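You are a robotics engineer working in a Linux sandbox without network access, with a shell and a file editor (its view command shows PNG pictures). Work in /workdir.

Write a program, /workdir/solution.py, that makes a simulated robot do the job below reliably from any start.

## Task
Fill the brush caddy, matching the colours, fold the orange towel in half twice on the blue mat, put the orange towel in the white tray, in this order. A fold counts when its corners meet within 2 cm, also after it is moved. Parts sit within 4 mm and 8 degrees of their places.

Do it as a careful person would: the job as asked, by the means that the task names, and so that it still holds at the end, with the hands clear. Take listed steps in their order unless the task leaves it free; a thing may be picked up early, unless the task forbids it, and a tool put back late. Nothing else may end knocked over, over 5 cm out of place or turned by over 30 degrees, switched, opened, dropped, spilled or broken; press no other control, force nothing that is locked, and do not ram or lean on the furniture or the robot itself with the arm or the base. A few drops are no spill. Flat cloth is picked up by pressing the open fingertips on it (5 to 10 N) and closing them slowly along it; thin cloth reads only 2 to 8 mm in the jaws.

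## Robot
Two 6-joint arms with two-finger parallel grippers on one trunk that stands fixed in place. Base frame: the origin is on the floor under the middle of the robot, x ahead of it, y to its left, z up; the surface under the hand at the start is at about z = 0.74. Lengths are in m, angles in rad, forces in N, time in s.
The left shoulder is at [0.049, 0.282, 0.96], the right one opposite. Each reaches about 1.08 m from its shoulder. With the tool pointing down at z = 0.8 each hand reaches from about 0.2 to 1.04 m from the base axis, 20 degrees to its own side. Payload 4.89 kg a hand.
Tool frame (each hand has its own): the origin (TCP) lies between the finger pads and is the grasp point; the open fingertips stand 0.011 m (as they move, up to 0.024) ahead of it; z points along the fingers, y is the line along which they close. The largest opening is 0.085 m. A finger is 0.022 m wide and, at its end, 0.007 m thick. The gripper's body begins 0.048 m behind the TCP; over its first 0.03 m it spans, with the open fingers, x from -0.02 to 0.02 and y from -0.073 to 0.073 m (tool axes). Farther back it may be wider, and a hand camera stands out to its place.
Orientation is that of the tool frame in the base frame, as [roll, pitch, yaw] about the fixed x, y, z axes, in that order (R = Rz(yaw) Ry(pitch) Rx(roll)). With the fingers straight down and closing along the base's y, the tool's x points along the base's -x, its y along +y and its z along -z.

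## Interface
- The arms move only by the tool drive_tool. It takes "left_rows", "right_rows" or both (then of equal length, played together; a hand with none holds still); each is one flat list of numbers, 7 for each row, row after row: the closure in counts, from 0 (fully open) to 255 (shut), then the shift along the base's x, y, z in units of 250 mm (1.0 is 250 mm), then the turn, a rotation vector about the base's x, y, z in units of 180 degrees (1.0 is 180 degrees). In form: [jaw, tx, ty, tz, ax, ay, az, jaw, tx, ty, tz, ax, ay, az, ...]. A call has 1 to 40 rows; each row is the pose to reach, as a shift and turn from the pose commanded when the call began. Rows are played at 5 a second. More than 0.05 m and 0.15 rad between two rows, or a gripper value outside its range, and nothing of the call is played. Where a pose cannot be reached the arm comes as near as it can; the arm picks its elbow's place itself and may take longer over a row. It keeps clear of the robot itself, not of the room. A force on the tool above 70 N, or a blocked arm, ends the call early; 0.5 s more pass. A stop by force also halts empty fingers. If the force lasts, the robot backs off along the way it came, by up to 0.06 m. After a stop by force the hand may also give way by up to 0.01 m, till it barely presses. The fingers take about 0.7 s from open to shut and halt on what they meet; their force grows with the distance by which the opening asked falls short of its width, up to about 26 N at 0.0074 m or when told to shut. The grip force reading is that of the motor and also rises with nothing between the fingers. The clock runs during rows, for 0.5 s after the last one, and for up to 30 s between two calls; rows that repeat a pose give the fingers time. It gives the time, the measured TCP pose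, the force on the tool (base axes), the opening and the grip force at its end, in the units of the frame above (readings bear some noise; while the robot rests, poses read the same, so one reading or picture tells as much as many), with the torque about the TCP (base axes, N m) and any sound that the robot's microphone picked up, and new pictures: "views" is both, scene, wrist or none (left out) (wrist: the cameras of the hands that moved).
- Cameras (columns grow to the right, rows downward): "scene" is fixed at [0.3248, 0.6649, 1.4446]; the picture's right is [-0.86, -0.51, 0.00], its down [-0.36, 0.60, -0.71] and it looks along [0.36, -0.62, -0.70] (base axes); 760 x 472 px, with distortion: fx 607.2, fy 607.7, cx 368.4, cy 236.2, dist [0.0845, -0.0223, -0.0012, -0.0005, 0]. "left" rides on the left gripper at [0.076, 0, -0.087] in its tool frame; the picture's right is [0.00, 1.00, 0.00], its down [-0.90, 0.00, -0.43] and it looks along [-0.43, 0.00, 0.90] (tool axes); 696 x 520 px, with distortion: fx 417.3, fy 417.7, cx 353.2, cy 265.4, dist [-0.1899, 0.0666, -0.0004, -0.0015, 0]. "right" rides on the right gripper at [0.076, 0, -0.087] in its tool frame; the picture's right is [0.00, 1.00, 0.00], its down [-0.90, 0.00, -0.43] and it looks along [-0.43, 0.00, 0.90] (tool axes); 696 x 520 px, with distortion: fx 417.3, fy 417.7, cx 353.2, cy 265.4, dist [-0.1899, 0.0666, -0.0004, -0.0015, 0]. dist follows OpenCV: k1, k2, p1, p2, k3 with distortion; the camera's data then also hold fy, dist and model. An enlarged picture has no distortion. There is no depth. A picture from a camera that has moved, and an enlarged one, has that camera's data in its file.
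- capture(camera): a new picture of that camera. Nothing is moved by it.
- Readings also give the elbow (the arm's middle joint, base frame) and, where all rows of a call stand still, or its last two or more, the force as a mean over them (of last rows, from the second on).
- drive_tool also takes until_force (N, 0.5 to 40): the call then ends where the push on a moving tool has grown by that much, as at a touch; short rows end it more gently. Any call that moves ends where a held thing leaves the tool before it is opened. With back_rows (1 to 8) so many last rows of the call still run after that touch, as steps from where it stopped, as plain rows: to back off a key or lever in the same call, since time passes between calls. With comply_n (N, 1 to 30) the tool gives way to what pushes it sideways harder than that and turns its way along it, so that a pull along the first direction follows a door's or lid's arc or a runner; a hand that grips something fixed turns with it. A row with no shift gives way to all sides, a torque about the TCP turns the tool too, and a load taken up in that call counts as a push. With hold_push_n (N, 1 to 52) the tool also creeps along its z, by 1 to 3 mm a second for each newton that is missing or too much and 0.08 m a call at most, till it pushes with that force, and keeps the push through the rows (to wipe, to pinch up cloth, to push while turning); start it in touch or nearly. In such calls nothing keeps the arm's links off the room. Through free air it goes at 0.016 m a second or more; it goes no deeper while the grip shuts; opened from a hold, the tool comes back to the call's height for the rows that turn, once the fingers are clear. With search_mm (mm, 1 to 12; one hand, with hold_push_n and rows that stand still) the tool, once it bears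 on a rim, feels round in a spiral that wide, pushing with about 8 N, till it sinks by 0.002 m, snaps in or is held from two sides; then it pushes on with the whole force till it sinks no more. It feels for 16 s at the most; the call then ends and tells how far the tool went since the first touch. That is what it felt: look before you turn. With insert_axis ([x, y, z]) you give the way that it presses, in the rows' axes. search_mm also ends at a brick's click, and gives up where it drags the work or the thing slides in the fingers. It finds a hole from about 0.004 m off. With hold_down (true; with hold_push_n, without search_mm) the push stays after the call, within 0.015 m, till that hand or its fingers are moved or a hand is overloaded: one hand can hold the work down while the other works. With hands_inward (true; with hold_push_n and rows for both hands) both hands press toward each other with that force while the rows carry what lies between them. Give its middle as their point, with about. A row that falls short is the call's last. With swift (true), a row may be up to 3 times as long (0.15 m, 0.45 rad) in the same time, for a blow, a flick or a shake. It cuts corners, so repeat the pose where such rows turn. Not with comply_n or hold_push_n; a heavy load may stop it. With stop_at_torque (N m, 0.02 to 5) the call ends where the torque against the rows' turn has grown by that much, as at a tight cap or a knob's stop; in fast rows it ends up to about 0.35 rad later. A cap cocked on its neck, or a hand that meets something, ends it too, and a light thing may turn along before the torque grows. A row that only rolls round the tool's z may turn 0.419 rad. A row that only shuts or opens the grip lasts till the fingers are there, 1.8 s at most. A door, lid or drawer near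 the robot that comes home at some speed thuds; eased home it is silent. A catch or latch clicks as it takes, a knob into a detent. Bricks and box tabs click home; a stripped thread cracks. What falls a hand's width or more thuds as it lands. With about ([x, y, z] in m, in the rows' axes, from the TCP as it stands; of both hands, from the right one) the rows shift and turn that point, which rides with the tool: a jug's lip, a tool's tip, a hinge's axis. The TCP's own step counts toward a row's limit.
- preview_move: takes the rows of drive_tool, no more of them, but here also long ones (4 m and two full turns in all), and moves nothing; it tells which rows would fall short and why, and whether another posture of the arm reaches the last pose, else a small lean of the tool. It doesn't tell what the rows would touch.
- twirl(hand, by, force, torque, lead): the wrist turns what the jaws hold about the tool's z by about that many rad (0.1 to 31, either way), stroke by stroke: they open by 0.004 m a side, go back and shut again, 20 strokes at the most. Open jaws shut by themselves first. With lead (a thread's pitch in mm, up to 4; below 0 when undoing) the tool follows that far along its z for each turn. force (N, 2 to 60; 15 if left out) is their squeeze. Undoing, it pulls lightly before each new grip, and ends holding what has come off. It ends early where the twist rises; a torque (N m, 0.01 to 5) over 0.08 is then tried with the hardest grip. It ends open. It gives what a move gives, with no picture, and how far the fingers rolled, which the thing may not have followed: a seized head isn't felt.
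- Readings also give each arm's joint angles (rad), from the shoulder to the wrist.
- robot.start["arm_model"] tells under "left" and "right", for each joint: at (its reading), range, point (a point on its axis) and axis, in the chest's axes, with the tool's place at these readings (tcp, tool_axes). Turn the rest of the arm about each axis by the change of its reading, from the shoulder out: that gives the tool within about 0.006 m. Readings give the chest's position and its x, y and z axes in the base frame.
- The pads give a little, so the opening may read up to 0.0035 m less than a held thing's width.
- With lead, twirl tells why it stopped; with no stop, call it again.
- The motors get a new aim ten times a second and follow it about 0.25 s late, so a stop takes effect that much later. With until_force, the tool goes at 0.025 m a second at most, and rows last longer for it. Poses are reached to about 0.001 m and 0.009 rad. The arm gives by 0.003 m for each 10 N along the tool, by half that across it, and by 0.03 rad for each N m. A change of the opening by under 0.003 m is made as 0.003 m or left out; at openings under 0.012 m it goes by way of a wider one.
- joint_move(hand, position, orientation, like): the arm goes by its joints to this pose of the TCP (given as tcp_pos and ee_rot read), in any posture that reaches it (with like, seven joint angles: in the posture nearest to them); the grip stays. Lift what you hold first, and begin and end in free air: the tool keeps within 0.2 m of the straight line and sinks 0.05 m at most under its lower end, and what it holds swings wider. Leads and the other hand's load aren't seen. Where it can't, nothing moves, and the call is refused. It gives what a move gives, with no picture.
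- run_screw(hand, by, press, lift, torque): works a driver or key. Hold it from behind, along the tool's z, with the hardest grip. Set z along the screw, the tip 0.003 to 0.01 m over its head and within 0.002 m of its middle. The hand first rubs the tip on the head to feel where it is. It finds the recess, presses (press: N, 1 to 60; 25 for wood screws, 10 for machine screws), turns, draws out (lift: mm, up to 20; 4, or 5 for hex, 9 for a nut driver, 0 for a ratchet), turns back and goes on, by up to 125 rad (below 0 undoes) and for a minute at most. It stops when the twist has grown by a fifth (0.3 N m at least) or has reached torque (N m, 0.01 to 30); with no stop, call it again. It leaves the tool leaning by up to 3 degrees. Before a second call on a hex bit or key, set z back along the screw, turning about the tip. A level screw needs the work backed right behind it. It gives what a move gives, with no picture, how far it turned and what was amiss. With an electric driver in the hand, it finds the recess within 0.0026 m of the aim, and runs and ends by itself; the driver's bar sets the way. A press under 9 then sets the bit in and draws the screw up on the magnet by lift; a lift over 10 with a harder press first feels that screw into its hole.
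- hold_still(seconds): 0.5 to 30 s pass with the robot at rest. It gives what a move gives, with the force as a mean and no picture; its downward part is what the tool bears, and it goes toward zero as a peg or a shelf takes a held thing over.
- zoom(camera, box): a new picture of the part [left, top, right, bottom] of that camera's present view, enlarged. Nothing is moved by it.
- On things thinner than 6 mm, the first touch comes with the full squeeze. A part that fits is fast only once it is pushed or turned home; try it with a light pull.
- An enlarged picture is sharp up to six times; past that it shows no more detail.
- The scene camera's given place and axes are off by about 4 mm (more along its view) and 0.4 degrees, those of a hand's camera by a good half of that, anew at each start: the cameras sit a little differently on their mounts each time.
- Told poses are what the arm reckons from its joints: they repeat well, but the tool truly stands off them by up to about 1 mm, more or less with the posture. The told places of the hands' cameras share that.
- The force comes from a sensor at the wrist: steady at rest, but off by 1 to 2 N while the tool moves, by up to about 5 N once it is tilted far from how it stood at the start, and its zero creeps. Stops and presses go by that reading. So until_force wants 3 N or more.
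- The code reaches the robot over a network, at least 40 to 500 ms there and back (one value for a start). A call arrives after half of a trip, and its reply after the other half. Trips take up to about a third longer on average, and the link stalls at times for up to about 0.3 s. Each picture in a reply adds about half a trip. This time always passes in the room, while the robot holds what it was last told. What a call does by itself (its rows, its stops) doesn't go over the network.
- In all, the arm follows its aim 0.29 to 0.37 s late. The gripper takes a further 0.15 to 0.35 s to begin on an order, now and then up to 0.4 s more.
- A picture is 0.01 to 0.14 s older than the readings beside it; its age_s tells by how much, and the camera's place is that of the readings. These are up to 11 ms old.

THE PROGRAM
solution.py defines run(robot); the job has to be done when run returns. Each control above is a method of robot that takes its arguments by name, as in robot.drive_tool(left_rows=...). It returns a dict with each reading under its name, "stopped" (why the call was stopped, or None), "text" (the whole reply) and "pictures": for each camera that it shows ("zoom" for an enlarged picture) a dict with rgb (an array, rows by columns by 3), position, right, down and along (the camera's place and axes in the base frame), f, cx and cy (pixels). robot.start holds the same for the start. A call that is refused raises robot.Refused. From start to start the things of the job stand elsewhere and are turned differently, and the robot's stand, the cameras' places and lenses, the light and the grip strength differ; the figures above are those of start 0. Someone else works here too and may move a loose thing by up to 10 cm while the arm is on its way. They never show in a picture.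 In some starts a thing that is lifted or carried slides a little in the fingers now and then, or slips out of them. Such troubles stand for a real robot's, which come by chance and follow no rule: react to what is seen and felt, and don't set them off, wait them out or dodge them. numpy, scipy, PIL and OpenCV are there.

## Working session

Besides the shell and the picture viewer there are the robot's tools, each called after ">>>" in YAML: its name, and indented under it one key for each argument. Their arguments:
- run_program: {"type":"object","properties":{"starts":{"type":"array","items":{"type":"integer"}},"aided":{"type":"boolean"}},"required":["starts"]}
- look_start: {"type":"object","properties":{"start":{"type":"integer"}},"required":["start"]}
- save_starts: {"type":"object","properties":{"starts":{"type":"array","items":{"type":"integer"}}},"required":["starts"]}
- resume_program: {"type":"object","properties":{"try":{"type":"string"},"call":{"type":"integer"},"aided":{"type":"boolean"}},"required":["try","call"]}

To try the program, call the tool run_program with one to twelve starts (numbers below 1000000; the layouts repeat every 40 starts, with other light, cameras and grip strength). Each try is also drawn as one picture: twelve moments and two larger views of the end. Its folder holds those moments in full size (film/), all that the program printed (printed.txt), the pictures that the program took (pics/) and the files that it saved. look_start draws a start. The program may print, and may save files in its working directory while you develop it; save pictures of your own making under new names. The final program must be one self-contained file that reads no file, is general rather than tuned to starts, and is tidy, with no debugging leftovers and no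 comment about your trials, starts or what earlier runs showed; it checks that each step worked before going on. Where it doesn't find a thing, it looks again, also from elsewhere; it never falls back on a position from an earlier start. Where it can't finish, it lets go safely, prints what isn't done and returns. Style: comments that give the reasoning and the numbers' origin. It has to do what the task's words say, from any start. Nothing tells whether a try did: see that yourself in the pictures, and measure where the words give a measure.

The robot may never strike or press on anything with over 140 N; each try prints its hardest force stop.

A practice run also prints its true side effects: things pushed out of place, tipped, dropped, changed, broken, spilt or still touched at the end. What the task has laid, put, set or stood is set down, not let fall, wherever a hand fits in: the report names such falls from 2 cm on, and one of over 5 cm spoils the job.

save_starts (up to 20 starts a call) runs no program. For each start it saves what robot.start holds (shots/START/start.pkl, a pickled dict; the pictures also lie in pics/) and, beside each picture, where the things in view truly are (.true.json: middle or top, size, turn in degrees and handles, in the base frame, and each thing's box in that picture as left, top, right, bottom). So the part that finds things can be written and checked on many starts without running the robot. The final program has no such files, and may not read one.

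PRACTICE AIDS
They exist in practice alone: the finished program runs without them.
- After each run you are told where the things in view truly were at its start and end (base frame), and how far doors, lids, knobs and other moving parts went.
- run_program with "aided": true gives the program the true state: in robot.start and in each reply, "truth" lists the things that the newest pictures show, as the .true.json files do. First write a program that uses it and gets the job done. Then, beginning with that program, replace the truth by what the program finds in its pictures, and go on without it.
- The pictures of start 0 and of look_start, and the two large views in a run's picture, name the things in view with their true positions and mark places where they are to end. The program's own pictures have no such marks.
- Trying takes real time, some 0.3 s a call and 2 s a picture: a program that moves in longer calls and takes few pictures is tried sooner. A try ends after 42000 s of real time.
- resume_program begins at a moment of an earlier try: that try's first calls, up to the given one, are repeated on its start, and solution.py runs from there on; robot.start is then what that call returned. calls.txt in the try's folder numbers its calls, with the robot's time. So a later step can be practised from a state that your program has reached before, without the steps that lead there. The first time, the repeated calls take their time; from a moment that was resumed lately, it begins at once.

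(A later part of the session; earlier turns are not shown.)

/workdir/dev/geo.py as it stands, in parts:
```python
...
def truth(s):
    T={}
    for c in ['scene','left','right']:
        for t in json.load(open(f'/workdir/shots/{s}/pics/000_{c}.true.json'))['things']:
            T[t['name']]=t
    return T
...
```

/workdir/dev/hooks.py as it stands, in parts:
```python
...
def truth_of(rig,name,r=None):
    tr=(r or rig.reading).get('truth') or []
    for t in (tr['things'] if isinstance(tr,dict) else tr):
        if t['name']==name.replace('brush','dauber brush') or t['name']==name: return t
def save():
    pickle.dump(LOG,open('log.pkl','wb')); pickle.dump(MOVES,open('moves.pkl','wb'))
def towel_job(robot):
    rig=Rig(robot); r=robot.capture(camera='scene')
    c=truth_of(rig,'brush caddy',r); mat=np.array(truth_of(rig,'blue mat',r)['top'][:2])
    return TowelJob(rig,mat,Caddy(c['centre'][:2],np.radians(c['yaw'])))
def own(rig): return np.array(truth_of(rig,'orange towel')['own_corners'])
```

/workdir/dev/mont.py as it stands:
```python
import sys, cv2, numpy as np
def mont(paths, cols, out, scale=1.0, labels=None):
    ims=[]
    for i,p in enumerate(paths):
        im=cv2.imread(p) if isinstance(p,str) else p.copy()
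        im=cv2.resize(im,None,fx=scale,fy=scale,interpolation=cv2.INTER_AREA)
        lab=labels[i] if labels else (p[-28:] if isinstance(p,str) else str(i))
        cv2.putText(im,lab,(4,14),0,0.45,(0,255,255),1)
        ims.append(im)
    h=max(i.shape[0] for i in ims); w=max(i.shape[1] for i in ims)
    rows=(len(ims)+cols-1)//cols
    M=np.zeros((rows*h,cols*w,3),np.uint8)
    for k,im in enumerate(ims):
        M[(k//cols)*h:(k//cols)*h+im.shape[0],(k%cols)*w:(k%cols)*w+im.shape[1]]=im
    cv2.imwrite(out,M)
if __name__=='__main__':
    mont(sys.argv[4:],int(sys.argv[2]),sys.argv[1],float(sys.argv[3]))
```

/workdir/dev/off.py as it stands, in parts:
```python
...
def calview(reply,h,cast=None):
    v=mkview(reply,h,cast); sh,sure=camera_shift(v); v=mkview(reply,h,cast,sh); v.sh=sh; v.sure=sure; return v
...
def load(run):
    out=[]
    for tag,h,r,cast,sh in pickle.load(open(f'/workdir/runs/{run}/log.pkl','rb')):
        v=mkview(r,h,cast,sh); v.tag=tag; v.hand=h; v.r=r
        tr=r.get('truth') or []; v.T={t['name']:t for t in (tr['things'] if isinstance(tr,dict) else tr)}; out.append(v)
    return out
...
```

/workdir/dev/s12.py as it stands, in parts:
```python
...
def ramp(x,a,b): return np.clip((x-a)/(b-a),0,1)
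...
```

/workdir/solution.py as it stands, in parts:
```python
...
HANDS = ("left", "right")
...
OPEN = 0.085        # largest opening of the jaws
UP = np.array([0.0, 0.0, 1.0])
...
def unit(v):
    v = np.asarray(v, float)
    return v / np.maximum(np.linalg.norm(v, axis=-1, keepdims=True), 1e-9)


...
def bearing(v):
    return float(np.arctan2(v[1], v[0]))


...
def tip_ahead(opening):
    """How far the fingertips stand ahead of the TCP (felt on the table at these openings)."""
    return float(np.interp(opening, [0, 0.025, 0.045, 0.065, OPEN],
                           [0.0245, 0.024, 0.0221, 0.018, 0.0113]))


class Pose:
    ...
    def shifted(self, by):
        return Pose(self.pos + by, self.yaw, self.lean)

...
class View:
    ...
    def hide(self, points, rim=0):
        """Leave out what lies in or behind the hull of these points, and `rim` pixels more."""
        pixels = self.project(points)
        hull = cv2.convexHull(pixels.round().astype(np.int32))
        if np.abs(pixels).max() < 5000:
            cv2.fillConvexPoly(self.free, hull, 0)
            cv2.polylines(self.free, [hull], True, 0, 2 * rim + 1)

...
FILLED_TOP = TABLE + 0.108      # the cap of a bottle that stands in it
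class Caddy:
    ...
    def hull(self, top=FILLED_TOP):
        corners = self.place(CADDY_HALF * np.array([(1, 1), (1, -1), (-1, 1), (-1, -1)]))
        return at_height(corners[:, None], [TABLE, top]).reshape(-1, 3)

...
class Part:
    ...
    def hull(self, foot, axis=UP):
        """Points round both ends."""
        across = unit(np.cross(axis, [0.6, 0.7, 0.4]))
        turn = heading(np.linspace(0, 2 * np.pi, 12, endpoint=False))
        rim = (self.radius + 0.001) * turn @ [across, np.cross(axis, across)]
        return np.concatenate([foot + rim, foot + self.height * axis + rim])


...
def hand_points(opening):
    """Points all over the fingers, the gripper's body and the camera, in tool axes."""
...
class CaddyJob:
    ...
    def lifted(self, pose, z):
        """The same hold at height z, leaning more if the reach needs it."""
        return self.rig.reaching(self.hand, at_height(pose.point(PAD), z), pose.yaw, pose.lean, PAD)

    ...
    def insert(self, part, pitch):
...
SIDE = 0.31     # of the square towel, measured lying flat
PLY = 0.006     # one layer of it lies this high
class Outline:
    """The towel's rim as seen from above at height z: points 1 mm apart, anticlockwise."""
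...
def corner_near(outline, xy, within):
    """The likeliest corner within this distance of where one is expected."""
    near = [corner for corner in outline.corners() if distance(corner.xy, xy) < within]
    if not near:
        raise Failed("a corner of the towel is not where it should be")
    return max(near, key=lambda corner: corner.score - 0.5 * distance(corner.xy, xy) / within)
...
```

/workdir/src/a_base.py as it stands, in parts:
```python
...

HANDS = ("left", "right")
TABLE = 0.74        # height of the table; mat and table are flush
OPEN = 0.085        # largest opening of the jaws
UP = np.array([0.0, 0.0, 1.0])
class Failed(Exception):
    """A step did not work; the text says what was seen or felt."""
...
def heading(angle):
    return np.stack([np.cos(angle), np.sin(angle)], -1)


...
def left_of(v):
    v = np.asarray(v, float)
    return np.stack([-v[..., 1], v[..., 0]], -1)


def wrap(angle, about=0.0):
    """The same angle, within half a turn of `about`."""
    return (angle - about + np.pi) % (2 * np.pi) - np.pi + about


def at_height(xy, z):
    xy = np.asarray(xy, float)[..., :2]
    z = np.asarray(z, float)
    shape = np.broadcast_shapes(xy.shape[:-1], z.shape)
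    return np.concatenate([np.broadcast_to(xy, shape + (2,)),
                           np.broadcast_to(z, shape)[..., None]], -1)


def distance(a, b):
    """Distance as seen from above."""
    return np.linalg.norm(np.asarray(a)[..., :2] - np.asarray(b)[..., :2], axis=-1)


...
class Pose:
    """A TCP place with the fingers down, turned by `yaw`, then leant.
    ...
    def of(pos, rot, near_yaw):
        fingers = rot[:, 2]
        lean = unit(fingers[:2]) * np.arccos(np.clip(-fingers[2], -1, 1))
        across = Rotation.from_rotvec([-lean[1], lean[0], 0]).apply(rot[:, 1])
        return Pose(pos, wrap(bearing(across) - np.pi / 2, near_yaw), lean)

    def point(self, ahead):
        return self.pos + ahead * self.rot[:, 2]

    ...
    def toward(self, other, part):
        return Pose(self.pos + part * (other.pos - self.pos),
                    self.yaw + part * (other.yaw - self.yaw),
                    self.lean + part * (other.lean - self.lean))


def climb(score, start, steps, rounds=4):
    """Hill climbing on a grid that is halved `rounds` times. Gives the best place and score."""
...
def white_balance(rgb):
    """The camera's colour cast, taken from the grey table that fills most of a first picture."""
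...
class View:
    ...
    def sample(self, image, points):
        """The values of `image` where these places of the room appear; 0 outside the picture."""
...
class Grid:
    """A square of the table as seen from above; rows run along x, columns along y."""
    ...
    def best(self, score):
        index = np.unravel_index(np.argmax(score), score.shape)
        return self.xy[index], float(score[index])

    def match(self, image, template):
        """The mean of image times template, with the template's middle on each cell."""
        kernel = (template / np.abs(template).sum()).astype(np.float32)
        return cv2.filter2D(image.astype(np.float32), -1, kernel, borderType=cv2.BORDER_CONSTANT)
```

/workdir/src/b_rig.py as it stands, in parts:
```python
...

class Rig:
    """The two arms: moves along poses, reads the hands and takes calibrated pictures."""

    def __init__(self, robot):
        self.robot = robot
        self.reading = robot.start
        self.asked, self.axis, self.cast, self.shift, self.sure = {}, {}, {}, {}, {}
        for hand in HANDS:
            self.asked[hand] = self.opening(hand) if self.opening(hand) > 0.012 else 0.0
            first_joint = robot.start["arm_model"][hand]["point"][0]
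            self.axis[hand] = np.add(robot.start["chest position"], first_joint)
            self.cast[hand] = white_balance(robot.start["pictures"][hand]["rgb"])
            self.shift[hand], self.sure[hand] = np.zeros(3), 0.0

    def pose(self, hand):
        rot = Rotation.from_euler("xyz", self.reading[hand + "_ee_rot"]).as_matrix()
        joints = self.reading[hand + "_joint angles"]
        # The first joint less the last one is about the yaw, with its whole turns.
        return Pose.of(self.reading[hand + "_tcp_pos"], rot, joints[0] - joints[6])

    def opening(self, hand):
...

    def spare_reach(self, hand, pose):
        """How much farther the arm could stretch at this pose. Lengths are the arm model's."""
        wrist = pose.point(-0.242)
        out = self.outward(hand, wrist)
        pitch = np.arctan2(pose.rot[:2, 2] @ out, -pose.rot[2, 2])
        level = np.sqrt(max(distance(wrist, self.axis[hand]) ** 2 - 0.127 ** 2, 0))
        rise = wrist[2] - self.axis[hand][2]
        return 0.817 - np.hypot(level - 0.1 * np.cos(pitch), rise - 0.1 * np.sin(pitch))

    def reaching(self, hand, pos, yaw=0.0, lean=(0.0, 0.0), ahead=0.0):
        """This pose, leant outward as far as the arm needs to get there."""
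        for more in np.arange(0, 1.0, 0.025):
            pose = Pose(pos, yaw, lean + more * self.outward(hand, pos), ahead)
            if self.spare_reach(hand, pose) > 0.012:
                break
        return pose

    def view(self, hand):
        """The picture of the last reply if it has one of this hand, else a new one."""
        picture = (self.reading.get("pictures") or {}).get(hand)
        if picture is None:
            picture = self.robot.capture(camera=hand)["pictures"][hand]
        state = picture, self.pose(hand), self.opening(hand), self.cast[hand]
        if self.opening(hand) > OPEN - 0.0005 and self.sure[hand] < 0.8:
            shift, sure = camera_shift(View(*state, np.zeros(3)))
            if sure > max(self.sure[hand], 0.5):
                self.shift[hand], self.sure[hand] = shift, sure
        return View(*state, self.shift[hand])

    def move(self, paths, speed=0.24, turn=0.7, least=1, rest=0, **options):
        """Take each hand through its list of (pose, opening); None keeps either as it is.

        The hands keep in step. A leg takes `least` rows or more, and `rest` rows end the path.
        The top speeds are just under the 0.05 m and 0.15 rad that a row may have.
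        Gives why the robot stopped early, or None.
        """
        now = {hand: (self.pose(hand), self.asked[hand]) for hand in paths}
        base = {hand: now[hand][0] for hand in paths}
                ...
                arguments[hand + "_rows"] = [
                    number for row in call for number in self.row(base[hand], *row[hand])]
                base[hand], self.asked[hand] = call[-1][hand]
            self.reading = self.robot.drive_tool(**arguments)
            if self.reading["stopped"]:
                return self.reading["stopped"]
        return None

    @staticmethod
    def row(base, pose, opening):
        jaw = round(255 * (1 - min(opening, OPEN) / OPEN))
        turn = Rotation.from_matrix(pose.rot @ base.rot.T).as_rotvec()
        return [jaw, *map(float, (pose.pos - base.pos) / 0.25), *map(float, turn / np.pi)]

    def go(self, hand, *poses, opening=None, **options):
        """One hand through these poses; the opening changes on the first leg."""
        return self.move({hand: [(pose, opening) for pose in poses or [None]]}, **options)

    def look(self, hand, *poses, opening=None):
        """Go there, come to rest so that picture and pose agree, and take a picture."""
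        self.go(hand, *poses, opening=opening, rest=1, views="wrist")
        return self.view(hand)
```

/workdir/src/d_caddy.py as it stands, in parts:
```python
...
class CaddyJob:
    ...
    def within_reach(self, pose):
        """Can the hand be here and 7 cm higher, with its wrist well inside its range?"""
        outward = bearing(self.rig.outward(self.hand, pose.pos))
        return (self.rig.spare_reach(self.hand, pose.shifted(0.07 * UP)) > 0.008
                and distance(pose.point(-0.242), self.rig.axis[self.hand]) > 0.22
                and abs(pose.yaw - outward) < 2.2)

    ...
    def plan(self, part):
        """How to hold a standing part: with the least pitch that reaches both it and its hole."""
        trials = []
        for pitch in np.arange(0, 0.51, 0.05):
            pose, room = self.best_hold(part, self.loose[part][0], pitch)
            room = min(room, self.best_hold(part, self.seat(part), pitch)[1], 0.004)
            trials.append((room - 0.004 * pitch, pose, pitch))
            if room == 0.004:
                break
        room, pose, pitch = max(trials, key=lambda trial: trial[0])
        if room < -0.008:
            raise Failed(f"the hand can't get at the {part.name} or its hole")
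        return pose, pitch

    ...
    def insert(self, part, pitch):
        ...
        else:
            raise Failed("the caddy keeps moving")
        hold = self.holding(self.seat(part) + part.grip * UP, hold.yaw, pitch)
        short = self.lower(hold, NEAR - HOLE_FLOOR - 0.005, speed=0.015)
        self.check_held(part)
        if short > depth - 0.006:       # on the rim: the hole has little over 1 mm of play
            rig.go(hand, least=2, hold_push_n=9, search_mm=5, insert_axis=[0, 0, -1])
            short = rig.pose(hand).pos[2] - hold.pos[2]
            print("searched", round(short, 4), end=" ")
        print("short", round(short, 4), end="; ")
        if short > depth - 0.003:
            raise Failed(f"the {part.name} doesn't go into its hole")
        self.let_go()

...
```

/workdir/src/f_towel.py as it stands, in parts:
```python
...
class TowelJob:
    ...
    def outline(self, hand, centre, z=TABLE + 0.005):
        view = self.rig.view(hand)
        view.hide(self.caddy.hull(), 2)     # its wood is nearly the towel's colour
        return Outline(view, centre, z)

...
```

View /workdir/view/a.png

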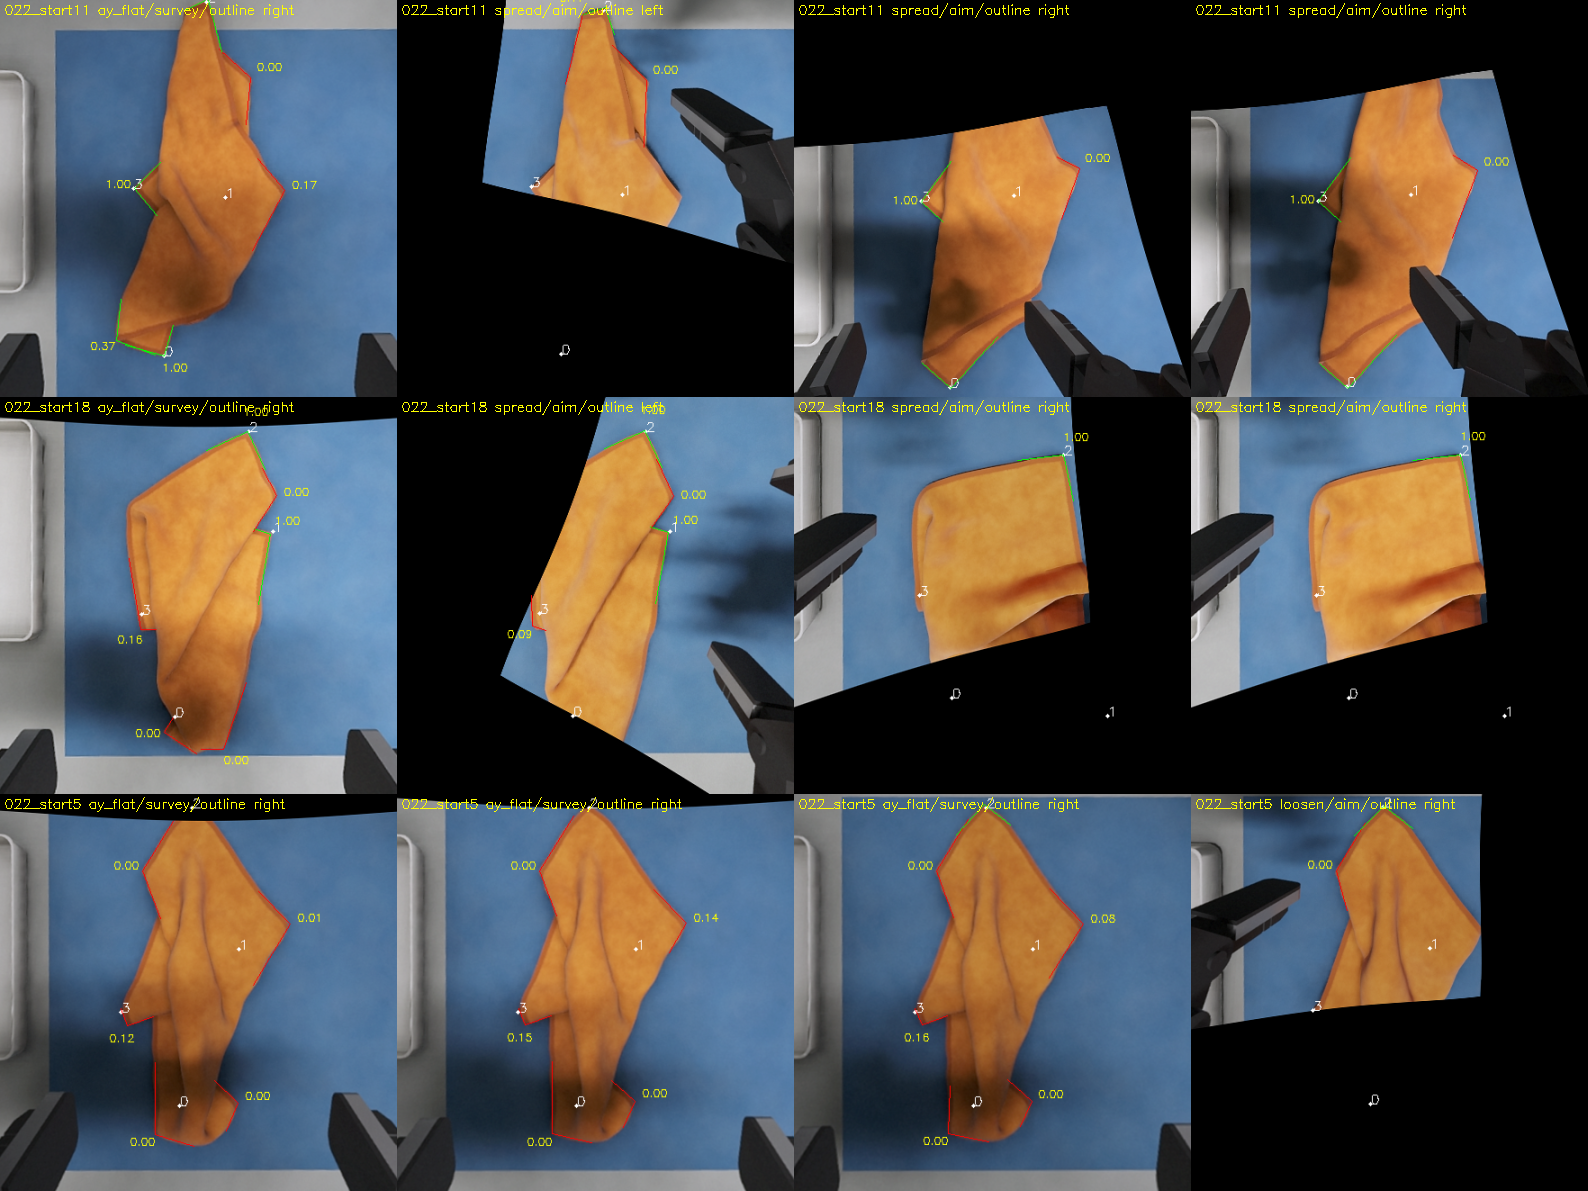

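```bash
cd /workdir && python - <<'E'
import re
p='src/a_base.py'; s=open(p).read()
s=s.replace('''HANDS = ("left", "right")
''','''HANDS = ("left", "right")
SIGN = {"left": 1, "right": -1}     # of y on each hand's side
''')
open(p,'w').write(s)

p='src/b_rig.py'; s=open(p).read()
s=s.replace('''        # The first joint less the last one is about the yaw, with its whole turns.
        return Pose.of(self.reading[hand + "_tcp_pos"], rot, joints[0] - joints[6])
''','''        # The last joint less the first is about the yaw with its whole turns; the arms are mirrored.
        return Pose.of(self.reading[hand + "_tcp_pos"], rot, SIGN[hand] * (joints[6] - joints[0]))
''')
s=s.replace('''        self.reading = robot.start
''','''        self.reading = robot.start
        self.far_limit = np.inf     # the x that a raised wrist must not pass
''')
a=s.index('    def spare_reach'); b=s.index('    def view(self')
s=s[:a]+'''    def spare_reach(self, hand, pose):
        """How much farther the arm could stretch at this pose. Lengths are the arm model's."""
        wrist = pose.point(-WRIST)
        out = self.outward(hand, wrist)
        pitch = np.arctan2(pose.rot[:2, 2] @ out, -pose.rot[2, 2])
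        level = np.sqrt(max(distance(wrist, self.axis[hand]) ** 2 - 0.127 ** 2, 0))
        rise = wrist[2] - self.axis[hand][2]
        return 0.817 - np.hypot(level - 0.1 * np.cos(pitch), rise - 0.1 * np.sin(pitch))

    def spare_fold(self, hand, pose):
        """How much nearer the wrist could come before the arm meets its own shoulder."""
        wrist = pose.point(-WRIST)
        return distance(wrist, self.axis[hand]) - np.interp(wrist[2], [1.0, 1.3], [0.27, 0.21])

    def fits(self, hand, pose):
        wrist = pose.point(-WRIST)
        return (self.spare_reach(hand, pose) > 0.012 and self.spare_fold(hand, pose) > 0.008
                and (wrist[0] < self.far_limit or wrist[2] < 1.2))

    def reaching(self, hand, pos, yaw=0.0, lean=(0.0, 0.0), ahead=0.0):
        """This pose, leant outward or inward as far as the arm needs to get there."""
        outward = self.outward(hand, pos) * (1 if distance(pos, self.axis[hand]) > 0.4 else -1)
        for more in np.arange(0, 1.0, 0.025):
            pose = Pose(pos, yaw, lean + more * outward, ahead)
            if self.fits(hand, pose):
                break
        return pose

'''+s[b:]
a=s.index('    def move(self'); b=s.index('    @staticmethod\n    def row')
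s=s[:a]+'''    def rows(self, paths, speed, turn, least=1):
        """Cut the legs into rows, each a pose and an opening for every hand, kept in step."""
        now = {hand: (self.pose(hand), self.asked[hand]) for hand in paths}
        rows = []
        for leg in zip(*paths.values()):
            goal, count = {}, least
            for hand, (pose, opening) in zip(paths, leg):
                old, asked = now[hand]
                pose = pose or old
                goal[hand] = (pose, asked if opening is None else opening)
                angle = np.hypot(pose.yaw - old.yaw, np.linalg.norm(pose.lean - old.lean))
                seconds = max(np.linalg.norm(pose.pos - old.pos) / speed, angle / turn)
                count = max(count, int(np.ceil(5 * seconds - 1e-6)))
            for part in np.arange(1, count + 1) / count:
                rows.append({hand: (now[hand][0].toward(goal[hand][0], part),
                                    now[hand][1] + part * (goal[hand][1] - now[hand][1]))
                             for hand in paths})
            now = goal
        return rows

    def can(self, paths):
        """Would the arms get along these paths, clear of the body and of each other?"""
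        rows = self.rows(paths, speed=2.5, turn=5.0)
        try:
            reply = self.robot.preview_move(**{hand + "_rows": [
                number for row in rows for number in self.row(self.pose(hand), *row[hand])]
                for hand in paths})
        except self.robot.Refused:
            return False
        return "fall short" not in reply["text"]

    def move(self, paths, speed=0.24, turn=0.7, least=1, rest=0, roughly=False, **options):
        """Take each hand through its list of (pose, opening); None keeps either as it is.

        A leg takes `least` rows or more, and `rest` rows end the path. The top speeds are just
        under the 0.05 m and 0.15 rad that a row may have. A move by feel gives whether it was
        stopped; any other has to arrive, unless `roughly` will do.
        """
        rows = self.rows(paths, speed, turn, least)
        rows += rows[-1:] * rest
        base = {hand: self.pose(hand) for hand in paths}
        by_feel = "until_force" in options or "hold_push_n" in options
        while rows:
            # A call has 40 rows at most; its turns stay under half a turn to be unambiguous.
            call = list(itertools.takewhile(
                lambda row: all(abs(row[hand][0].yaw - base[hand].yaw) < 2.5 for hand in paths),
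                rows[:40]))
            rows = rows[len(call):]
            arguments = {key: value for key, value in options.items()
                         if key != "views" or not rows}
            for hand in paths:
                arguments[hand + "_rows"] = [
                    number for row in call for number in self.row(base[hand], *row[hand])]
                base[hand], self.asked[hand] = call[-1][hand]
            self.reading = self.robot.drive_tool(**arguments)
            short = max(np.linalg.norm(self.pose(hand).pos - base[hand].pos) for hand in paths)
            if self.reading["stopped"] or (short > 0.012 and not by_feel):
                if by_feel or roughly:
                    return True
                raise Failed(self.reading["stopped"] or "a hand didn't get where it was sent")
        return False

'''+s[b:]
s=s.replace('''        self.go(hand, *poses, opening=opening, rest=1, views="wrist")
        return self.view(hand)''','''        self.go(hand, *poses, opening=opening, rest=1, roughly=True, views="wrist")
        return self.view(hand)''')
s=s.replace('''class Rig:
''','''WRIST = 0.242       # from the TCP back to the wrist's middle, by the arm model


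class Rig:
''')
open(p,'w').write(s)

p='src/d_caddy.py'; s=open(p).read()
s=s.replace('''                and distance(pose.point(-0.242), self.rig.axis[self.hand]) > 0.22
''','''                and self.rig.spare_fold(self.hand, pose) > 0
''')
s=s.replace('''            print("searched", round(short, 4), end=" ")
        print("short", round(short, 4), end="; ")
''','')
open(p,'w').write(s)
E
grep -n "for pitch in" src/d_caddy.py
```

```text
210:        for pitch in np.arange(0, 0.51, 0.05):
371:                 for pitch in (0, 0.2, -0.2, 0.4, -0.4) for along in (0, 0.015, -0.015, 0.028)]
```

```bash
cd /workdir && python - <<'E'
p='src/d_caddy.py'; s=open(p).read()
s=s.replace("for pitch in np.arange(0, 0.51, 0.05):","for pitch in sorted(0.05 * np.arange(-4, 11), key=abs):")
s=s.replace("trials.append((room - 0.004 * pitch, pose, pitch))","trials.append((room - 0.004 * abs(pitch), pose, pitch))")
open(p,'w').write(s)

p='src/e_towelvision.py'; s=open(p).read()
s+='''

class Sheet:
    """The rectangle round an outline. `away` and `right` lead along its sides."""

    def __init__(self, outline):
        centre, size, angle = cv2.minAreaRect(np.float32(1000 * outline.xy))
        self.centre = np.array(centre) / 1000
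        self.away = heading(wrap(4 * np.radians(angle)) / 4)
        self.right = -left_of(self.away)
        self.depth, self.width = (np.ptp(outline.xy @ side) for side in (self.away, self.right))
        self.fill = outline.area / (self.depth * self.width)

    def place(self, from_near, from_left):
        return (self.centre + (from_near - self.depth / 2) * self.away
                + (from_left - self.width / 2) * self.right)


# The tray, measured in pictures from above: a square with a thin white rim.
TRAY_HALF = 0.1155      # to the middle of the rim
TRAY_RIM = TABLE + 0.03
TRAY_FLOOR = TABLE + 0.004


class Tray:
    """Where the tray stands."""

    def __init__(self, xy, yaw):
        self.xy, self.yaw = np.array(xy), float(yaw)

    def gap(self, xy):
        """How far outside the rim these places lie (below 0: inside)."""
        along = heading(self.yaw)
        return np.maximum(abs((xy - self.xy) @ along), abs((xy - self.xy) @ left_of(along))) - TRAY_HALF

    def rim_score(self, view):
        """How much of the rim shows as a line that is brighter than both its sides (0 to 1)."""
        out = heading(self.yaw + np.arange(4) * np.pi / 2)[:, None]
        rim = self.xy + TRAY_HALF * (out + np.linspace(-0.85, 0.85, 30)[:, None] * left_of(out))
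        points = at_height([rim, rim + 0.005 * out, rim - 0.005 * out], TRAY_RIM)
        on, outside, inside = view.sample(view.log, points).mean(-1)
        shown = view.sample(view.free * (view.sat < 0.3), points).min(0)
        return (ramp(on - np.maximum(outside, inside), 0, 0.15) * shown).sum() / max(shown.sum(), 50)


def find_tray(view, near, reach):
    """The tray within `reach` of `near` and how well its rim fits, from 0 to 1."""
    grid = Grid(near, reach + TRAY_HALF, 0.0015)
    places = at_height(grid.xy, TRAY_RIM)
    bright = view.sample(view.log.mean(2), places)
    shown = ndimage.minimum_filter(view.sample(view.free * (view.sat < 0.3), places), 7)
    ridge = np.max([bright - np.maximum(np.roll(bright, 3, axis), np.roll(bright, -3, axis))
                    for axis in (0, 1)], 0)
    trials, cells = [], Grid(np.zeros(2), 1.3 * TRAY_HALF, grid.step).xy
    for yaw in np.radians(np.arange(-30, 31, 2)):
        template = 1.0 * (np.abs(Tray((0, 0), yaw).gap(cells)) < 0.0025)
        xy, score = grid.best(grid.match(ramp(ridge, 0, 0.15) * shown, template))
        trials.append((score, *xy, yaw))
    place, score = climb(lambda place: Tray(place[:2], place[2]).rim_score(view),
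                         max(trials)[1:], [0.002, 0.002, 0.02], 3)
    return Tray(place[:2], place[2]), score
'''
open(p,'w').write(s)
E
cat > dev/s17.py <<'E'
exec(open('/workdir/dev/off.py').read())
for s in (0,11,18,21):
    D=pickle.load(open(f'runs/016_start{s}/data.pkl','rb')); T=truth(s); m=np.array(T['blue mat']['top'][:2]); c=m+[-.04,-.35]
    v=calview(D['A'],'right',white_balance(D['start']['pictures']['right']['rgb']))
    t0=time.time(); t,sc=find_tray(v,m+[0.02,-.3],.17); print(s,(t.xy-c)*1000,t.yaw,sc,time.time()-t0, find_tray(v,m+[0.0,.1],.12)[1])
E
python dev/s17.py
```

```text
0 [0. 1.] 0.005 0.763145 0.27068400382995605 0.034329213
11 [-1.   1.5] 0.005 0.9239554 0.28775572776794434 0.005277827
18 [1. 1.] 0.0 0.8648291 0.29915547370910645 0.12157826
21 [-2.5  4. ] -0.005 0.6118784 0.2746100425720215 0.021137757
```

```bash
cd /workdir && cat > src/f_towel.py <<'E'


# ---------------------------------------------------------------- folding the towel

SHUT_TIP = tip_ahead(0)
HELD = 0.027    # a pinched corner is held this far inside both its edges
HALF = SIDE / 2 - HELD      # so the hands hold an edge straight at twice this apart


def turned(v, angle):
    return np.cos(angle) * v + np.sin(angle) * left_of(v)


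class Pinch:
    """A pleat that is gathered from the towel's rim at `xy` along `inward`."""

    # By the number of plies: opening, how far inside the rim the outer finger comes down, lean,
    # push and slide. At thin cloth that finger stands on the mat, and the tool leans so that
    # both bear. Four plies would be pushed apart that way, so there both fingers stand on top.
    WAYS = {1: (0.05, -0.005, 0.05, 7, 0.012),
            2: (0.05, -0.005, 0.1, 9, 0.012),
            4: (0.06, 0.022, 0.0, 10, 0.02)}

    def __init__(self, xy, inward, yaw, plies=1):
        self.inward = inward
        self.opening, inside, lean, self.push, self.slide = self.WAYS[plies]
        tips = at_height(xy + inward * (self.opening / 2 + inside), TABLE + min(plies, 2) * PLY / 2)
        self.pose = Pose(tips, yaw, lean * inward, tip_ahead(self.opening))

    @staticmethod
    def at_corner(hand, corner, leg=None):
        """Along the diagonal, or nearer the longer leg if little of the other one lies free."""
        # The inner pad comes down 45 mm from the corner and reaches 12 mm to each side.
        angle = np.arcsin(np.clip((min(corner.lengths) - 0.012) / 0.045, 0.14, np.sqrt(0.5)))
        long = int(np.argmax(corner.lengths))
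        inward = unit(np.cos(angle) * corner.legs[long] + np.sin(angle) * corner.legs[1 - long])
        side = SIGN[hand] * np.pi / 2
        pinch = Pinch(corner.xy, inward, wrap(bearing(inward) + side, side / 2))
        # The turn after which the edge that is held points to the other hand.
        pinch.turn = wrap(-side - bearing(corner.legs[hand == "left"]))
        return pinch


class TowelJob:
    """Spreads the towel, folds it twice and lays it in the tray."""

    def __init__(self, rig, mat, caddy):
        self.rig, self.mat, self.caddy = rig, mat, caddy
        self.middle, self.tray = mat, None
        self.folds, self.taken = 0, []
        # The work is done right of the mat's middle, as the caddy may stand on its left rim,
        # and from its near side on, as far as the arms can fold up.
        self.line, self.near = mat[1] - 0.045, max(mat[0] - 0.17, 0.35)

    def run(self):
        for _ in range(24):
            try:
                if self.step():
                    return
            except Failed as trouble:
                print(f"{trouble}; looking again")
                self.let_go()
        raise Failed("the towel is not " + ("in the tray" if self.folds == 2 else "folded twice"))

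    def step(self):
        """See how the towel lies and do what comes next. Gives whether it is done."""
        outline = self.survey()
        sheet = Sheet(outline)
        if not self.is_neat(sheet):
            self.folds = 0
        if self.folds == 2:
            self.look_for_tray()
            if self.tray.gap(outline.xy).max() < 0.002:
                return True
            self.carry(sheet)
        elif self.folds == 1:
            self.fold_across(sheet)
        elif self.is_neat(sheet):
            self.fold_over(outline, sheet)
        else:
            self.open_out(outline)
        return False

    def is_neat(self, sheet):
        """Is the towel a rectangle of the size that its folds should give?"""
        depth, width = [(SIDE, SIDE), (SIDE / 2, SIDE), (SIDE / 2, SIDE / 2)][self.folds]
        return (-0.02 < sheet.depth - depth < 0.03 and -0.02 < sheet.width - width < 0.03
                and sheet.fill > 0.88)

    # ------------------------------------------------------------ looking

    def facing(self, hand, xy, far, yaw=0.0):
        """The pose that shows this place from `far`, from as straight above as the arm can."""
        # The middle of what the fingers leave free of the picture is 0.27 rad off the tool's z.
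        sight = np.array([0.076 - far * np.sin(0.27), 0, far * np.cos(0.27) - 0.087])
        for more in np.arange(0, 1.0, 0.05):
            lean = -0.27 * heading(yaw) + more * self.rig.outward(hand, xy)
            pose = Pose(at_height(xy, TABLE) - Pose(UP, yaw, lean).rot @ sight, yaw, lean)
            if self.rig.fits(hand, pose):
                break
        return pose

    def outline(self, hand, centre):
        view = self.rig.view(hand)
        view.hide(self.caddy.hull(), 2)     # its wood is nearly the towel's colour
        return Outline(view, centre, TABLE + 2 ** self.folds * PLY - 0.001)

    def look(self, hand, xy, far, yaw=0.0):
        self.rig.look(hand, self.facing(hand, xy, far, yaw), opening=OPEN)
        return self.outline(hand, xy)

    def park(self, hand):
        spot = [self.near, max(self.line + SIGN[hand] * 0.28, -0.1 if hand == "left" else -1), 1.05]
        return self.rig.reaching(hand, spot, 0.0, (0, 0.15 * SIGN[hand]))

    def survey(self):
        """The whole outline of the towel, with the left hand out of the picture."""
        self.rig.go("left", self.park("left"), opening=OPEN, roughly=True)
        far = (0.45, 0.36, 0.3)[self.folds]
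        for _ in range(4):
            outline = self.look("right", self.middle, far)
            moved, self.middle = distance(outline.middle, self.middle), outline.middle
            if not outline.seen.all():
                far = min(far + 0.05, 0.5)
            elif far > 0.4 and np.ptp(outline.xy, axis=0).max() < 0.3 and not self.folds:
                far = 0.38      # a heap is small, and its hems show better from nearer by
            elif moved < 0.04:
                break
        return outline

    def look_for_tray(self):
        """Find the tray, which stands right of the mat."""
        near = self.mat + [0, -0.33] if self.tray is None else self.tray.xy
        for off in (None, (0, 0.05), (-0.08, 0.1), (0.08, 0.02)):
            if off:
                self.rig.look("right", self.facing("right", near + off, 0.42))
            tray, fit = find_tray(self.rig.view("right"), near, 0.16)
            if fit > 0.4:
                self.tray = tray
                return
        raise Failed("the tray is not in sight")

    # ------------------------------------------------------------ handling cloth

    def holding(self, hand):
        """Shut on nothing the jaws read 0; each ply between them adds about 2 mm."""
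        return not self.rig.asked[hand] and self.rig.opening(hand) > 0.0015

    def check_holding(self, *hands):
        for hand in hands:
            if not self.holding(hand):
                raise Failed(f"the towel is not in the {hand} hand")

    def tips(self, hand):
        return self.rig.pose(hand).point(SHUT_TIP)

    def held_at(self, hand, xy, z, yaw, lean=(0.0, 0.0)):
        """The pose with the shut fingertips at this place."""
        return self.rig.reaching(hand, at_height(xy, z), yaw, np.array(lean), SHUT_TIP)

    def pinch(self, pinches):
        rig = self.rig
        push = max(pinch.push for pinch in pinches.values())
        rig.move({hand: [(pinch.pose.shifted(z * UP), pinch.opening) for z in (0.08, 0.025)]
                  for hand, pinch in pinches.items()}, rest=1)
        rig.move({hand: [(pinch.pose.shifted(0.002 * UP), None)] for hand, pinch in pinches.items()},
                 speed=0.02, until_force=6)
        rig.move({hand: [(None, None)] for hand in pinches}, least=3, hold_push_n=push)
        # Sliding inward while they shut, the fingers take the cloth well up between the pads.
        rig.move({hand: [(rig.pose(hand).shifted(at_height(pinch.slide * pinch.inward, 0)), 0.0)]
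                  for hand, pinch in pinches.items()}, least=7, rest=2, hold_push_n=push)
        rig.move({hand: [(rig.pose(hand).shifted(0.02 * UP), None)] for hand in pinches}, speed=0.1)
        self.check_holding(*pinches)

    def both(self, ahead, z, half, yaws):
        """A leg for each hand: fingertips `ahead` of the near side, `half` to either side."""
        return {hand: self.held_at(hand, [self.near + ahead, self.line + SIGN[hand] * half], z,
                                   yaws[hand]) for hand in HANDS}

    def together(self, *legs, **options):
        stopped = self.rig.move({hand: [(leg[hand], None) for leg in legs] for hand in HANDS},
                                **options)
        self.check_holding(*HANDS)
        return stopped

    def smooth_out(self, inward, plies=1):
        """Open while stroking outward just over the cloth, so that the pleat comes undone."""
        paths, opening = {}, Pinch.WAYS[1][0]
        for hand in inward:
            way = [at_height(self.tips(hand)[:2] - out * inward[hand], TABLE + plies * PLY + rise)
                   for out, rise in ((opening / 2, 0.003), (0.07, 0.003), (0.07, 0.05))]
            paths[hand] = [(self.rig.reaching(hand, tips, self.rig.pose(hand).yaw,
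                                              ahead=tip_ahead(opening)), opening) for tips in way]
        self.rig.move(paths, speed=0.06, roughly=True)
        self.rise(*inward)

    def rise(self, *hands):
        """Straight up, to above everything on the table."""
        poses = {hand: self.rig.pose(hand) for hand in hands}
        self.rig.move({hand: [(self.rig.reaching(
            hand, at_height(pose.pos, max(pose.pos[2], 0.9)), pose.yaw, pose.lean), None)]
            for hand, pose in poses.items()}, roughly=True)

    def lay_down(self, hand, spot):
        """Draw what this hand holds to a spot of the mat and let go there."""
        here, yaw = self.tips(hand), self.rig.pose(hand).yaw
        way = [self.held_at(hand, spot, TABLE + 0.012, yaw)]
        if here[2] > 0.95:      # hanging cloth is laid out from far to near, not dropped in a heap
            way.insert(0, self.held_at(hand, spot + [0.25, 0], min(here[2], 1.1), yaw))
        self.rig.go(hand, *way, speed=0.12, roughly=True)
        self.smooth_out({hand: turned(heading(yaw), -SIGN[hand] * np.pi / 2)})
        self.middle = spot + [0.1, -0.05 * SIGN[hand]]

    def let_go(self):
        """After a mishap: set down what is still held, and free both hands."""
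        holding = [hand for hand in HANDS if self.holding(hand)]
        if len(holding) == 2:
            yaws = {hand: self.rig.pose(hand).yaw for hand in HANDS}
            half = distance(*map(self.tips, HANDS)) / 2
            leg = self.both(0.05, TABLE + 0.015, half, yaws)
            self.rig.move({hand: [(leg[hand], None)] for hand in HANDS}, speed=0.12, roughly=True)
            self.smooth_out({hand: heading(-SIGN[hand] * np.pi / 4) for hand in HANDS})
        for hand in HANDS:
            if hand not in holding:
                self.rig.go(hand, opening=OPEN, roughly=True)
                self.rise(hand)
                self.rig.go(hand, self.park(hand), roughly=True)
        if len(holding) == 1:
            self.lay_down(holding[0], self.corner_spot(holding[0]))

    # ------------------------------------------------------------ spreading

    def corner_spot(self, hand):
        """Where this hand would best find its corner."""
        return np.array([self.near + 0.05, self.line + SIGN[hand] * 0.09])

    def room(self, hand, pinch):
        """The least of the hand's gap to caddy and tray and of the arm's spare reach."""
        points = pinch.pose.pos + hand_points(pinch.opening) @ pinch.pose.rot.T
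        gaps = [self.caddy.gap(points[points[:, 2] < FILLED_TOP + 0.005, :2]).min(),
                self.rig.spare_reach(hand, pinch.pose.shifted(0.08 * UP)),
                self.rig.spare_fold(hand, pinch.pose)]
        if self.tray:
            gaps.append(abs(self.tray.gap(points[points[:, 2] < TRAY_RIM + 0.005, :2])).min())
        return min(gaps)

    def pairs(self, corners):
        """Corners for the left and the right hand that may be neighbours, the likeliest first."""
        ranked = []
        for pair in itertools.permutations(corners, 2):
            apart, true = distance(pair[0].xy, pair[1].xy), pair[0].score * pair[1].score
            turn = max(abs(Pinch.at_corner(*each).turn) for each in zip(HANDS, pair))
            between = [corner.score for corner in corners if corner not in pair
                       and (corner.index - pair[0].index) % 10 ** 6
                       < (pair[1].index - pair[0].index) % 10 ** 6]
            # One of them has to lie well open, to be still free when the other has been lifted.
            if ((0.1 if true > 0.2 else 0.2) < apart < SIDE + 0.02 and turn < 1.9
                    and max(min(corner.lengths) for corner in pair) > 0.033):
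                free = sum(min(*corner.lengths, 0.05) for corner in pair)
                again = sum(distance([corner.xy for corner in pair], old).max() < 0.03
                            for old in self.taken)
                ranked.append((true + 0.3 * (pair[0].score + pair[1].score) + 15 * free
                               - 0.2 * turn - sum(between) - 0.7 * again, pair))
        return [pair for _, pair in sorted(ranked, key=lambda trial: -trial[0])]

    def aside(self, hand, corners):
        """Where the corner that is taken first waits, so that the other hand has room."""
        other = HANDS[hand == "left"]
        pinches = {each: Pinch.at_corner(each, corners[each]) for each in HANDS}
        between = corners[hand].xy - corners[other].xy
        apart = np.clip(np.linalg.norm(between) - 0.03, 0.22, 0.25)
        for toward in (0.0, 0.5, 1.0, 2.0):     # along the edge if it can, else more to its side
            xy = corners[other].xy + apart * unit(unit(between) + [0, toward * SIGN[hand]])
            pose = self.held_at(hand, xy, TABLE + 0.09, pinches[hand].pose.yaw)
            look = self.facing(other, corners[other].xy, 0.25, pinches[other].pose.yaw)
            if self.rig.can({hand: [(pinches[hand].pose, None)] + [(pose, None)] * 3,
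                             other: [(self.park(other), None)] * 2
                             + [(look, None), (pinches[other].pose, None)]}):
                return pose
        return None

    def open_out(self, outline):
        """Spread the towel by two corners, or else draw a corner to where both hands have room."""
        corners = outline.corners()
        for pair in self.pairs(corners)[:1]:
            self.taken.append([corner.xy for corner in pair])
            held = dict(zip(HANDS, pair))
            # The more covered corner is taken first, as lifting the other one might bury it.
            first = min(HANDS, key=lambda hand: min(*held[hand].lengths, 0.04))
            rooms = {hand: self.room(hand, Pinch.at_corner(hand, held[hand])) for hand in HANDS}
            aside = min(rooms.values()) > 0.008 and self.aside(first, held)
            if aside:
                return self.spread(held, first, aside)
            worst = first if min(rooms.values()) > 0.008 else min(HANDS, key=rooms.get)
            if self.drag(held[worst], self.corner_spot(worst)):
                return None
        for corner in sorted(corners, key=lambda corner: -corner.score - 10 * min(corner.lengths)):
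            side = HANDS[corner.xy[1] < outline.middle[1]]
            if distance(corner.xy, self.corner_spot(side)) > 0.06:
                if self.drag(corner, self.corner_spot(side)):
                    return None
        raise Failed("no corner of the towel can be taken")

    def aim(self, hand, corner, within=0.025):
        """Look at the corner again from close by, just before it is taken."""
        yaw = Pinch.at_corner(hand, corner).pose.yaw
        for _ in range(2):
            seen = corner_near(self.look(hand, corner.xy, 0.25, yaw), corner.xy, within)
            moved, corner, within = distance(seen.xy, corner.xy), seen, 0.025
            if moved < 0.03:
                break
        return Pinch.at_corner(hand, corner)

    def drag(self, corner, spot):
        """Draw this corner to the spot, with whichever hand has room. Gives whether one had."""
        for hand, other in (HANDS[::-1], HANDS):
            pinch = Pinch.at_corner(hand, corner)
            if self.room(hand, pinch) > 0.008 and self.rig.can({
                    hand: [(pinch.pose, None),
                           (self.held_at(hand, spot, TABLE + 0.012, pinch.pose.yaw), None)],
                    other: [(self.park(other), None)] * 2}):
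                self.rig.go(other, self.park(other), roughly=True)
                pinch = self.aim(hand, corner)
                self.pinch({hand: pinch})
                self.rig.go(hand, self.held_at(hand, (corner.xy + spot) / 2, TABLE + 0.07,
                                               pinch.pose.yaw), speed=0.1)
                self.rig.go(hand, self.held_at(hand, spot, TABLE + 0.012, pinch.pose.yaw), speed=0.1)
                self.smooth_out({hand: pinch.inward})
                self.middle = self.middle + 0.7 * (spot - corner.xy)
                return True
        return False

    def spread(self, corners, first, aside):
        """Let the towel hang from two corners and draw it flat onto the mat."""
        rig, second = self.rig, HANDS[first == "left"]
        rig.go(second, self.park(second), roughly=True)
        pinches = {first: self.aim(first, corners[first])}
        self.pinch(pinches)
        rig.go(first, aside, speed=0.1)
        pinches[second] = self.aim(second, corners[second], within=0.07)
        self.pinch({second: pinches[second]})
        yaws = {hand: pinch.pose.yaw + pinch.turn for hand, pinch in pinches.items()}
        half = min(distance(*map(self.tips, HANDS)) / 2, 0.12)
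        self.together(self.both(0.12, 0.95, half, yaws), self.both(0.15, 1.1, half, yaws),
                      speed=0.15, rest=2)
        self.together(self.both(0.15, 1.1, SIDE / 2 - 0.008, yaws), speed=0.015, until_force=3)
        half = distance(*map(self.tips, HANDS)) / 2 - 0.003
        self.together(self.both(0.27, 1.1, half, yaws), speed=0.15, rest=3)
        self.together(*(self.both(ahead, z, half, yaws) for ahead, z in (
            (0.27, 1.045), (0.05, 0.785), (0.0, TABLE + 0.01))), speed=0.12)
        self.smooth_out({hand: turned(pinch.inward, pinch.turn) for hand, pinch in pinches.items()})
        self.middle = np.array([self.near + 0.13, self.line])

    # ------------------------------------------------------------ folding

    def fold_over(self, outline, sheet):
        """Hang the towel from its near corners, lay it down away from the robot, and bring
        those corners back onto the lower ones."""
        rig = self.rig
        corners = {hand: corner_near(outline, sheet.place(0, sheet.width * (hand == "right")), 0.03)
                   for hand in HANDS}
        rig.move({hand: [(self.facing(hand, corner.xy, 0.25, SIGN[hand] * np.pi / 4), OPEN)]
                  for hand, corner in corners.items()}, rest=1, roughly=True, views="wrist")
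        self.pinch({hand: Pinch.at_corner(hand, corner_near(self.outline(hand, corner.xy),
                                                            corner.xy, 0.02))
                    for hand, corner in corners.items()})

        def leg(ahead, z, degrees):
            return self.both(ahead, z, HALF, {hand: SIGN[hand] * np.radians(degrees) for hand in HANDS})

        for _ in range(3):
            self.together(leg(0.05, 0.925, 70), leg(-0.04, 1.045, 100), speed=0.15, rest=2)
            self.together(leg(0.06, 1.01, 100), leg(0.13, 0.965, 100), leg(0.18, 0.885, 45),
                          leg(0.1, 0.835, 45), speed=0.12, rest=1, views="wrist")
            lower = self.lower_corners()
            if lower:
                break
        else:
            raise Failed("the towel's lower edge doesn't come to lie flat")
        right = unit(lower[1] - lower[0])
        away = left_of(right)
        # The second fold leaves the inner ply 18 mm longer than the outer one. Laid half of that
        # to the right, it ends half of that off at either end.
        middle = (lower[0] + lower[1]) / 2 + HELD * away + 0.008 * right
        self.together({hand: self.held_at(hand, middle - SIGN[hand] * HALF * right, TABLE + 0.016,
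                                          bearing(away) + SIGN[hand] * np.pi / 4)
                       for hand in HANDS}, speed=0.1)
        self.smooth_out({hand: unit(away + SIGN[hand] * right) for hand in HANDS}, plies=2)
        self.folds, self.middle = 1, middle + (SIDE / 4 - HELD) * away

    def lower_corners(self):
        """The two corners that lie on the mat under the hands, if both lie flat."""
        lower = []
        for hand in HANDS:
            expected = np.array([self.near, self.line + SIGN[hand] * SIDE / 2])
            near = [corner for corner in self.outline(hand, expected).corners()
                    if distance(corner.xy, expected) < 0.07 and corner.score > 0.3]
            if not near:
                return None
            lower.append(min(near, key=lambda corner: distance(corner.xy, expected)).xy)
        return lower if abs(distance(*lower) - SIDE) < 0.015 else None

    def fold_across(self, sheet):
        """Take the strip's left end in an arc onto its right end."""
        rig, hand = self.rig, "right"
        start, yaw = sheet.place(0.06, 0), bearing(sheet.away)

        def over(along, z, back):
            return self.held_at(hand, start + along * sheet.right, TABLE + z, yaw, -back * sheet.right)

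        self.pinch({hand: Pinch(start, sheet.right, yaw, plies=2)})
        rig.go(hand, over(0.04, 0.045, 0), over(0.08, 0.1, 0), speed=0.12, rest=1, views="wrist")
        self.check_holding(hand)
        self.outline(hand, sheet.centre)
        end = sheet.width
        # Leaning back, the fingers turn the end over with them.
        rig.go(hand, over(0.15, 0.125, 0.2), over(0.22, 0.09, 0.5), over(end - 0.04, 0.035, 0.7),
               speed=0.12)
        self.check_holding(hand)
        rig.go(hand, opening=0.03, rest=1)
        rig.go(hand, over(end + 0.02, 0.04, 0.7), over(end + 0.02, 0.1, 0.7), speed=0.08)
        self.rise(hand)
        self.folds, self.middle = 2, sheet.centre + SIDE / 4 * sheet.right

    def carry(self, sheet):
        """Let the packet hang from near its last crease, and lay it into the tray free end first."""
        rig, hand = self.rig, "right"
        right, yaw = sheet.right, bearing(sheet.away)
        rig.go(hand, self.facing(hand, sheet.centre, 0.3))
        self.pinch({hand: Pinch(sheet.place(0.065, 0), right, yaw, plies=4)})
        held = self.tips(hand)[:2]
        free = (sheet.place(0, sheet.width) - held) @ right

        def over(xy, along, z, lean):
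            return self.held_at(hand, xy + along * right, TABLE + z, yaw, lean * right)

        rig.go(hand, over(held, 0.005, 0.05, 0.15), over(held, 0.04, free + 0.065, 0.45), speed=0.1)
        goal = self.tray.xy + held - sheet.centre - 0.012 * right
        rig.go(hand, over(goal, free + 0.03, free + 0.065, 0.45), speed=0.12, rest=1, views="wrist")
        self.check_holding(hand)
        rig.view(hand)
        # It is laid 4 cm too far and drawn back, which pulls its plies straight.
        rig.go(hand, over(goal, free + 0.03, free + 0.02, 0.45),
               over(goal, 0.04 + 0.35 * free, 0.01 + 0.65 * free, 0.45),
               over(goal, 0.04, 0.035, 0.45), speed=0.08)
        rig.go(hand, over(goal, 0.01, 0.022, 0.3), over(goal, 0, 0.014, 0.15), speed=0.06)
        rig.go(hand, rig.pose(hand).shifted(at_height(-0.02 * right, 0.012)), opening=0.06,
               least=4, rest=2)
        self.rise(hand)
        self.middle = self.tray.xy
E
cat > dev/tail3.py <<'E'
def describe(job):
    t=truth_of(job.rig,'orange towel')
    if not t: return 'unseen'
    oc=np.array(t['own_corners'])[:,:2]
    if job.folds==1: return 'f1 %s %s'%(((oc[1]-oc[0])*1000).round(),((oc[2]-oc[3])*1000).round()) if distance(oc[0],oc[1])<.1 else 'f1 %s %s'%(((oc[1]-oc[2])*1000).round(),((oc[0]-oc[3])*1000).round())
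    if job.folds==2: return 'f2 %s max %.0f'%(((oc-oc.mean(0))*1000).round().astype(int).tolist(),1000*distance(oc[:,None],oc[None]).max())
    return 'open %s'%t['lies_open']
_sv=TowelJob.survey; N=[0]
def sv(s):
    o=_sv(s); h=Sheet(o); N[0]+=1
    print('t%.0f %s | %.0fx%.0f %.2f'%(s.rig.reading['time_s'],describe(s),h.depth*1000,h.width*1000,h.fill))
    if N[0]>LIMIT: raise KeyboardInterrupt
    return o
TowelJob.survey=sv
def nm(s,c):
    oc=own(s.rig); return '%d%s'%(distance(oc,c.xy).argmin(),'' if distance(oc,c.xy).min()<.012 else '?')
_sp=TowelJob.spread
def sp(s,cs,first,aside):
    print('spread',[nm(s,c) for c in cs.values()],first,end=' '); return _sp(s,cs,first,aside)
TowelJob.spread=sp
_dr=TowelJob.drag
def dr(s,c,spot):
    print('drag',nm(s,c),end=' '); return _dr(s,c,spot)
TowelJob.drag=dr
LIMIT=7
def run(robot):
    job=towel_job(robot); rig=job.rig; rig.far_limit=job.mat[0]+.16
    try: job.run(); print('DONE')
    except Failed as e: print('FAILED',e)
    except KeyboardInterrupt: print('limit')
    finally: save()
E
cat src/*.py dev/hooks.py dev/tail3.py > solution.py; python -c "import solution"
```

```text
(no output)
```

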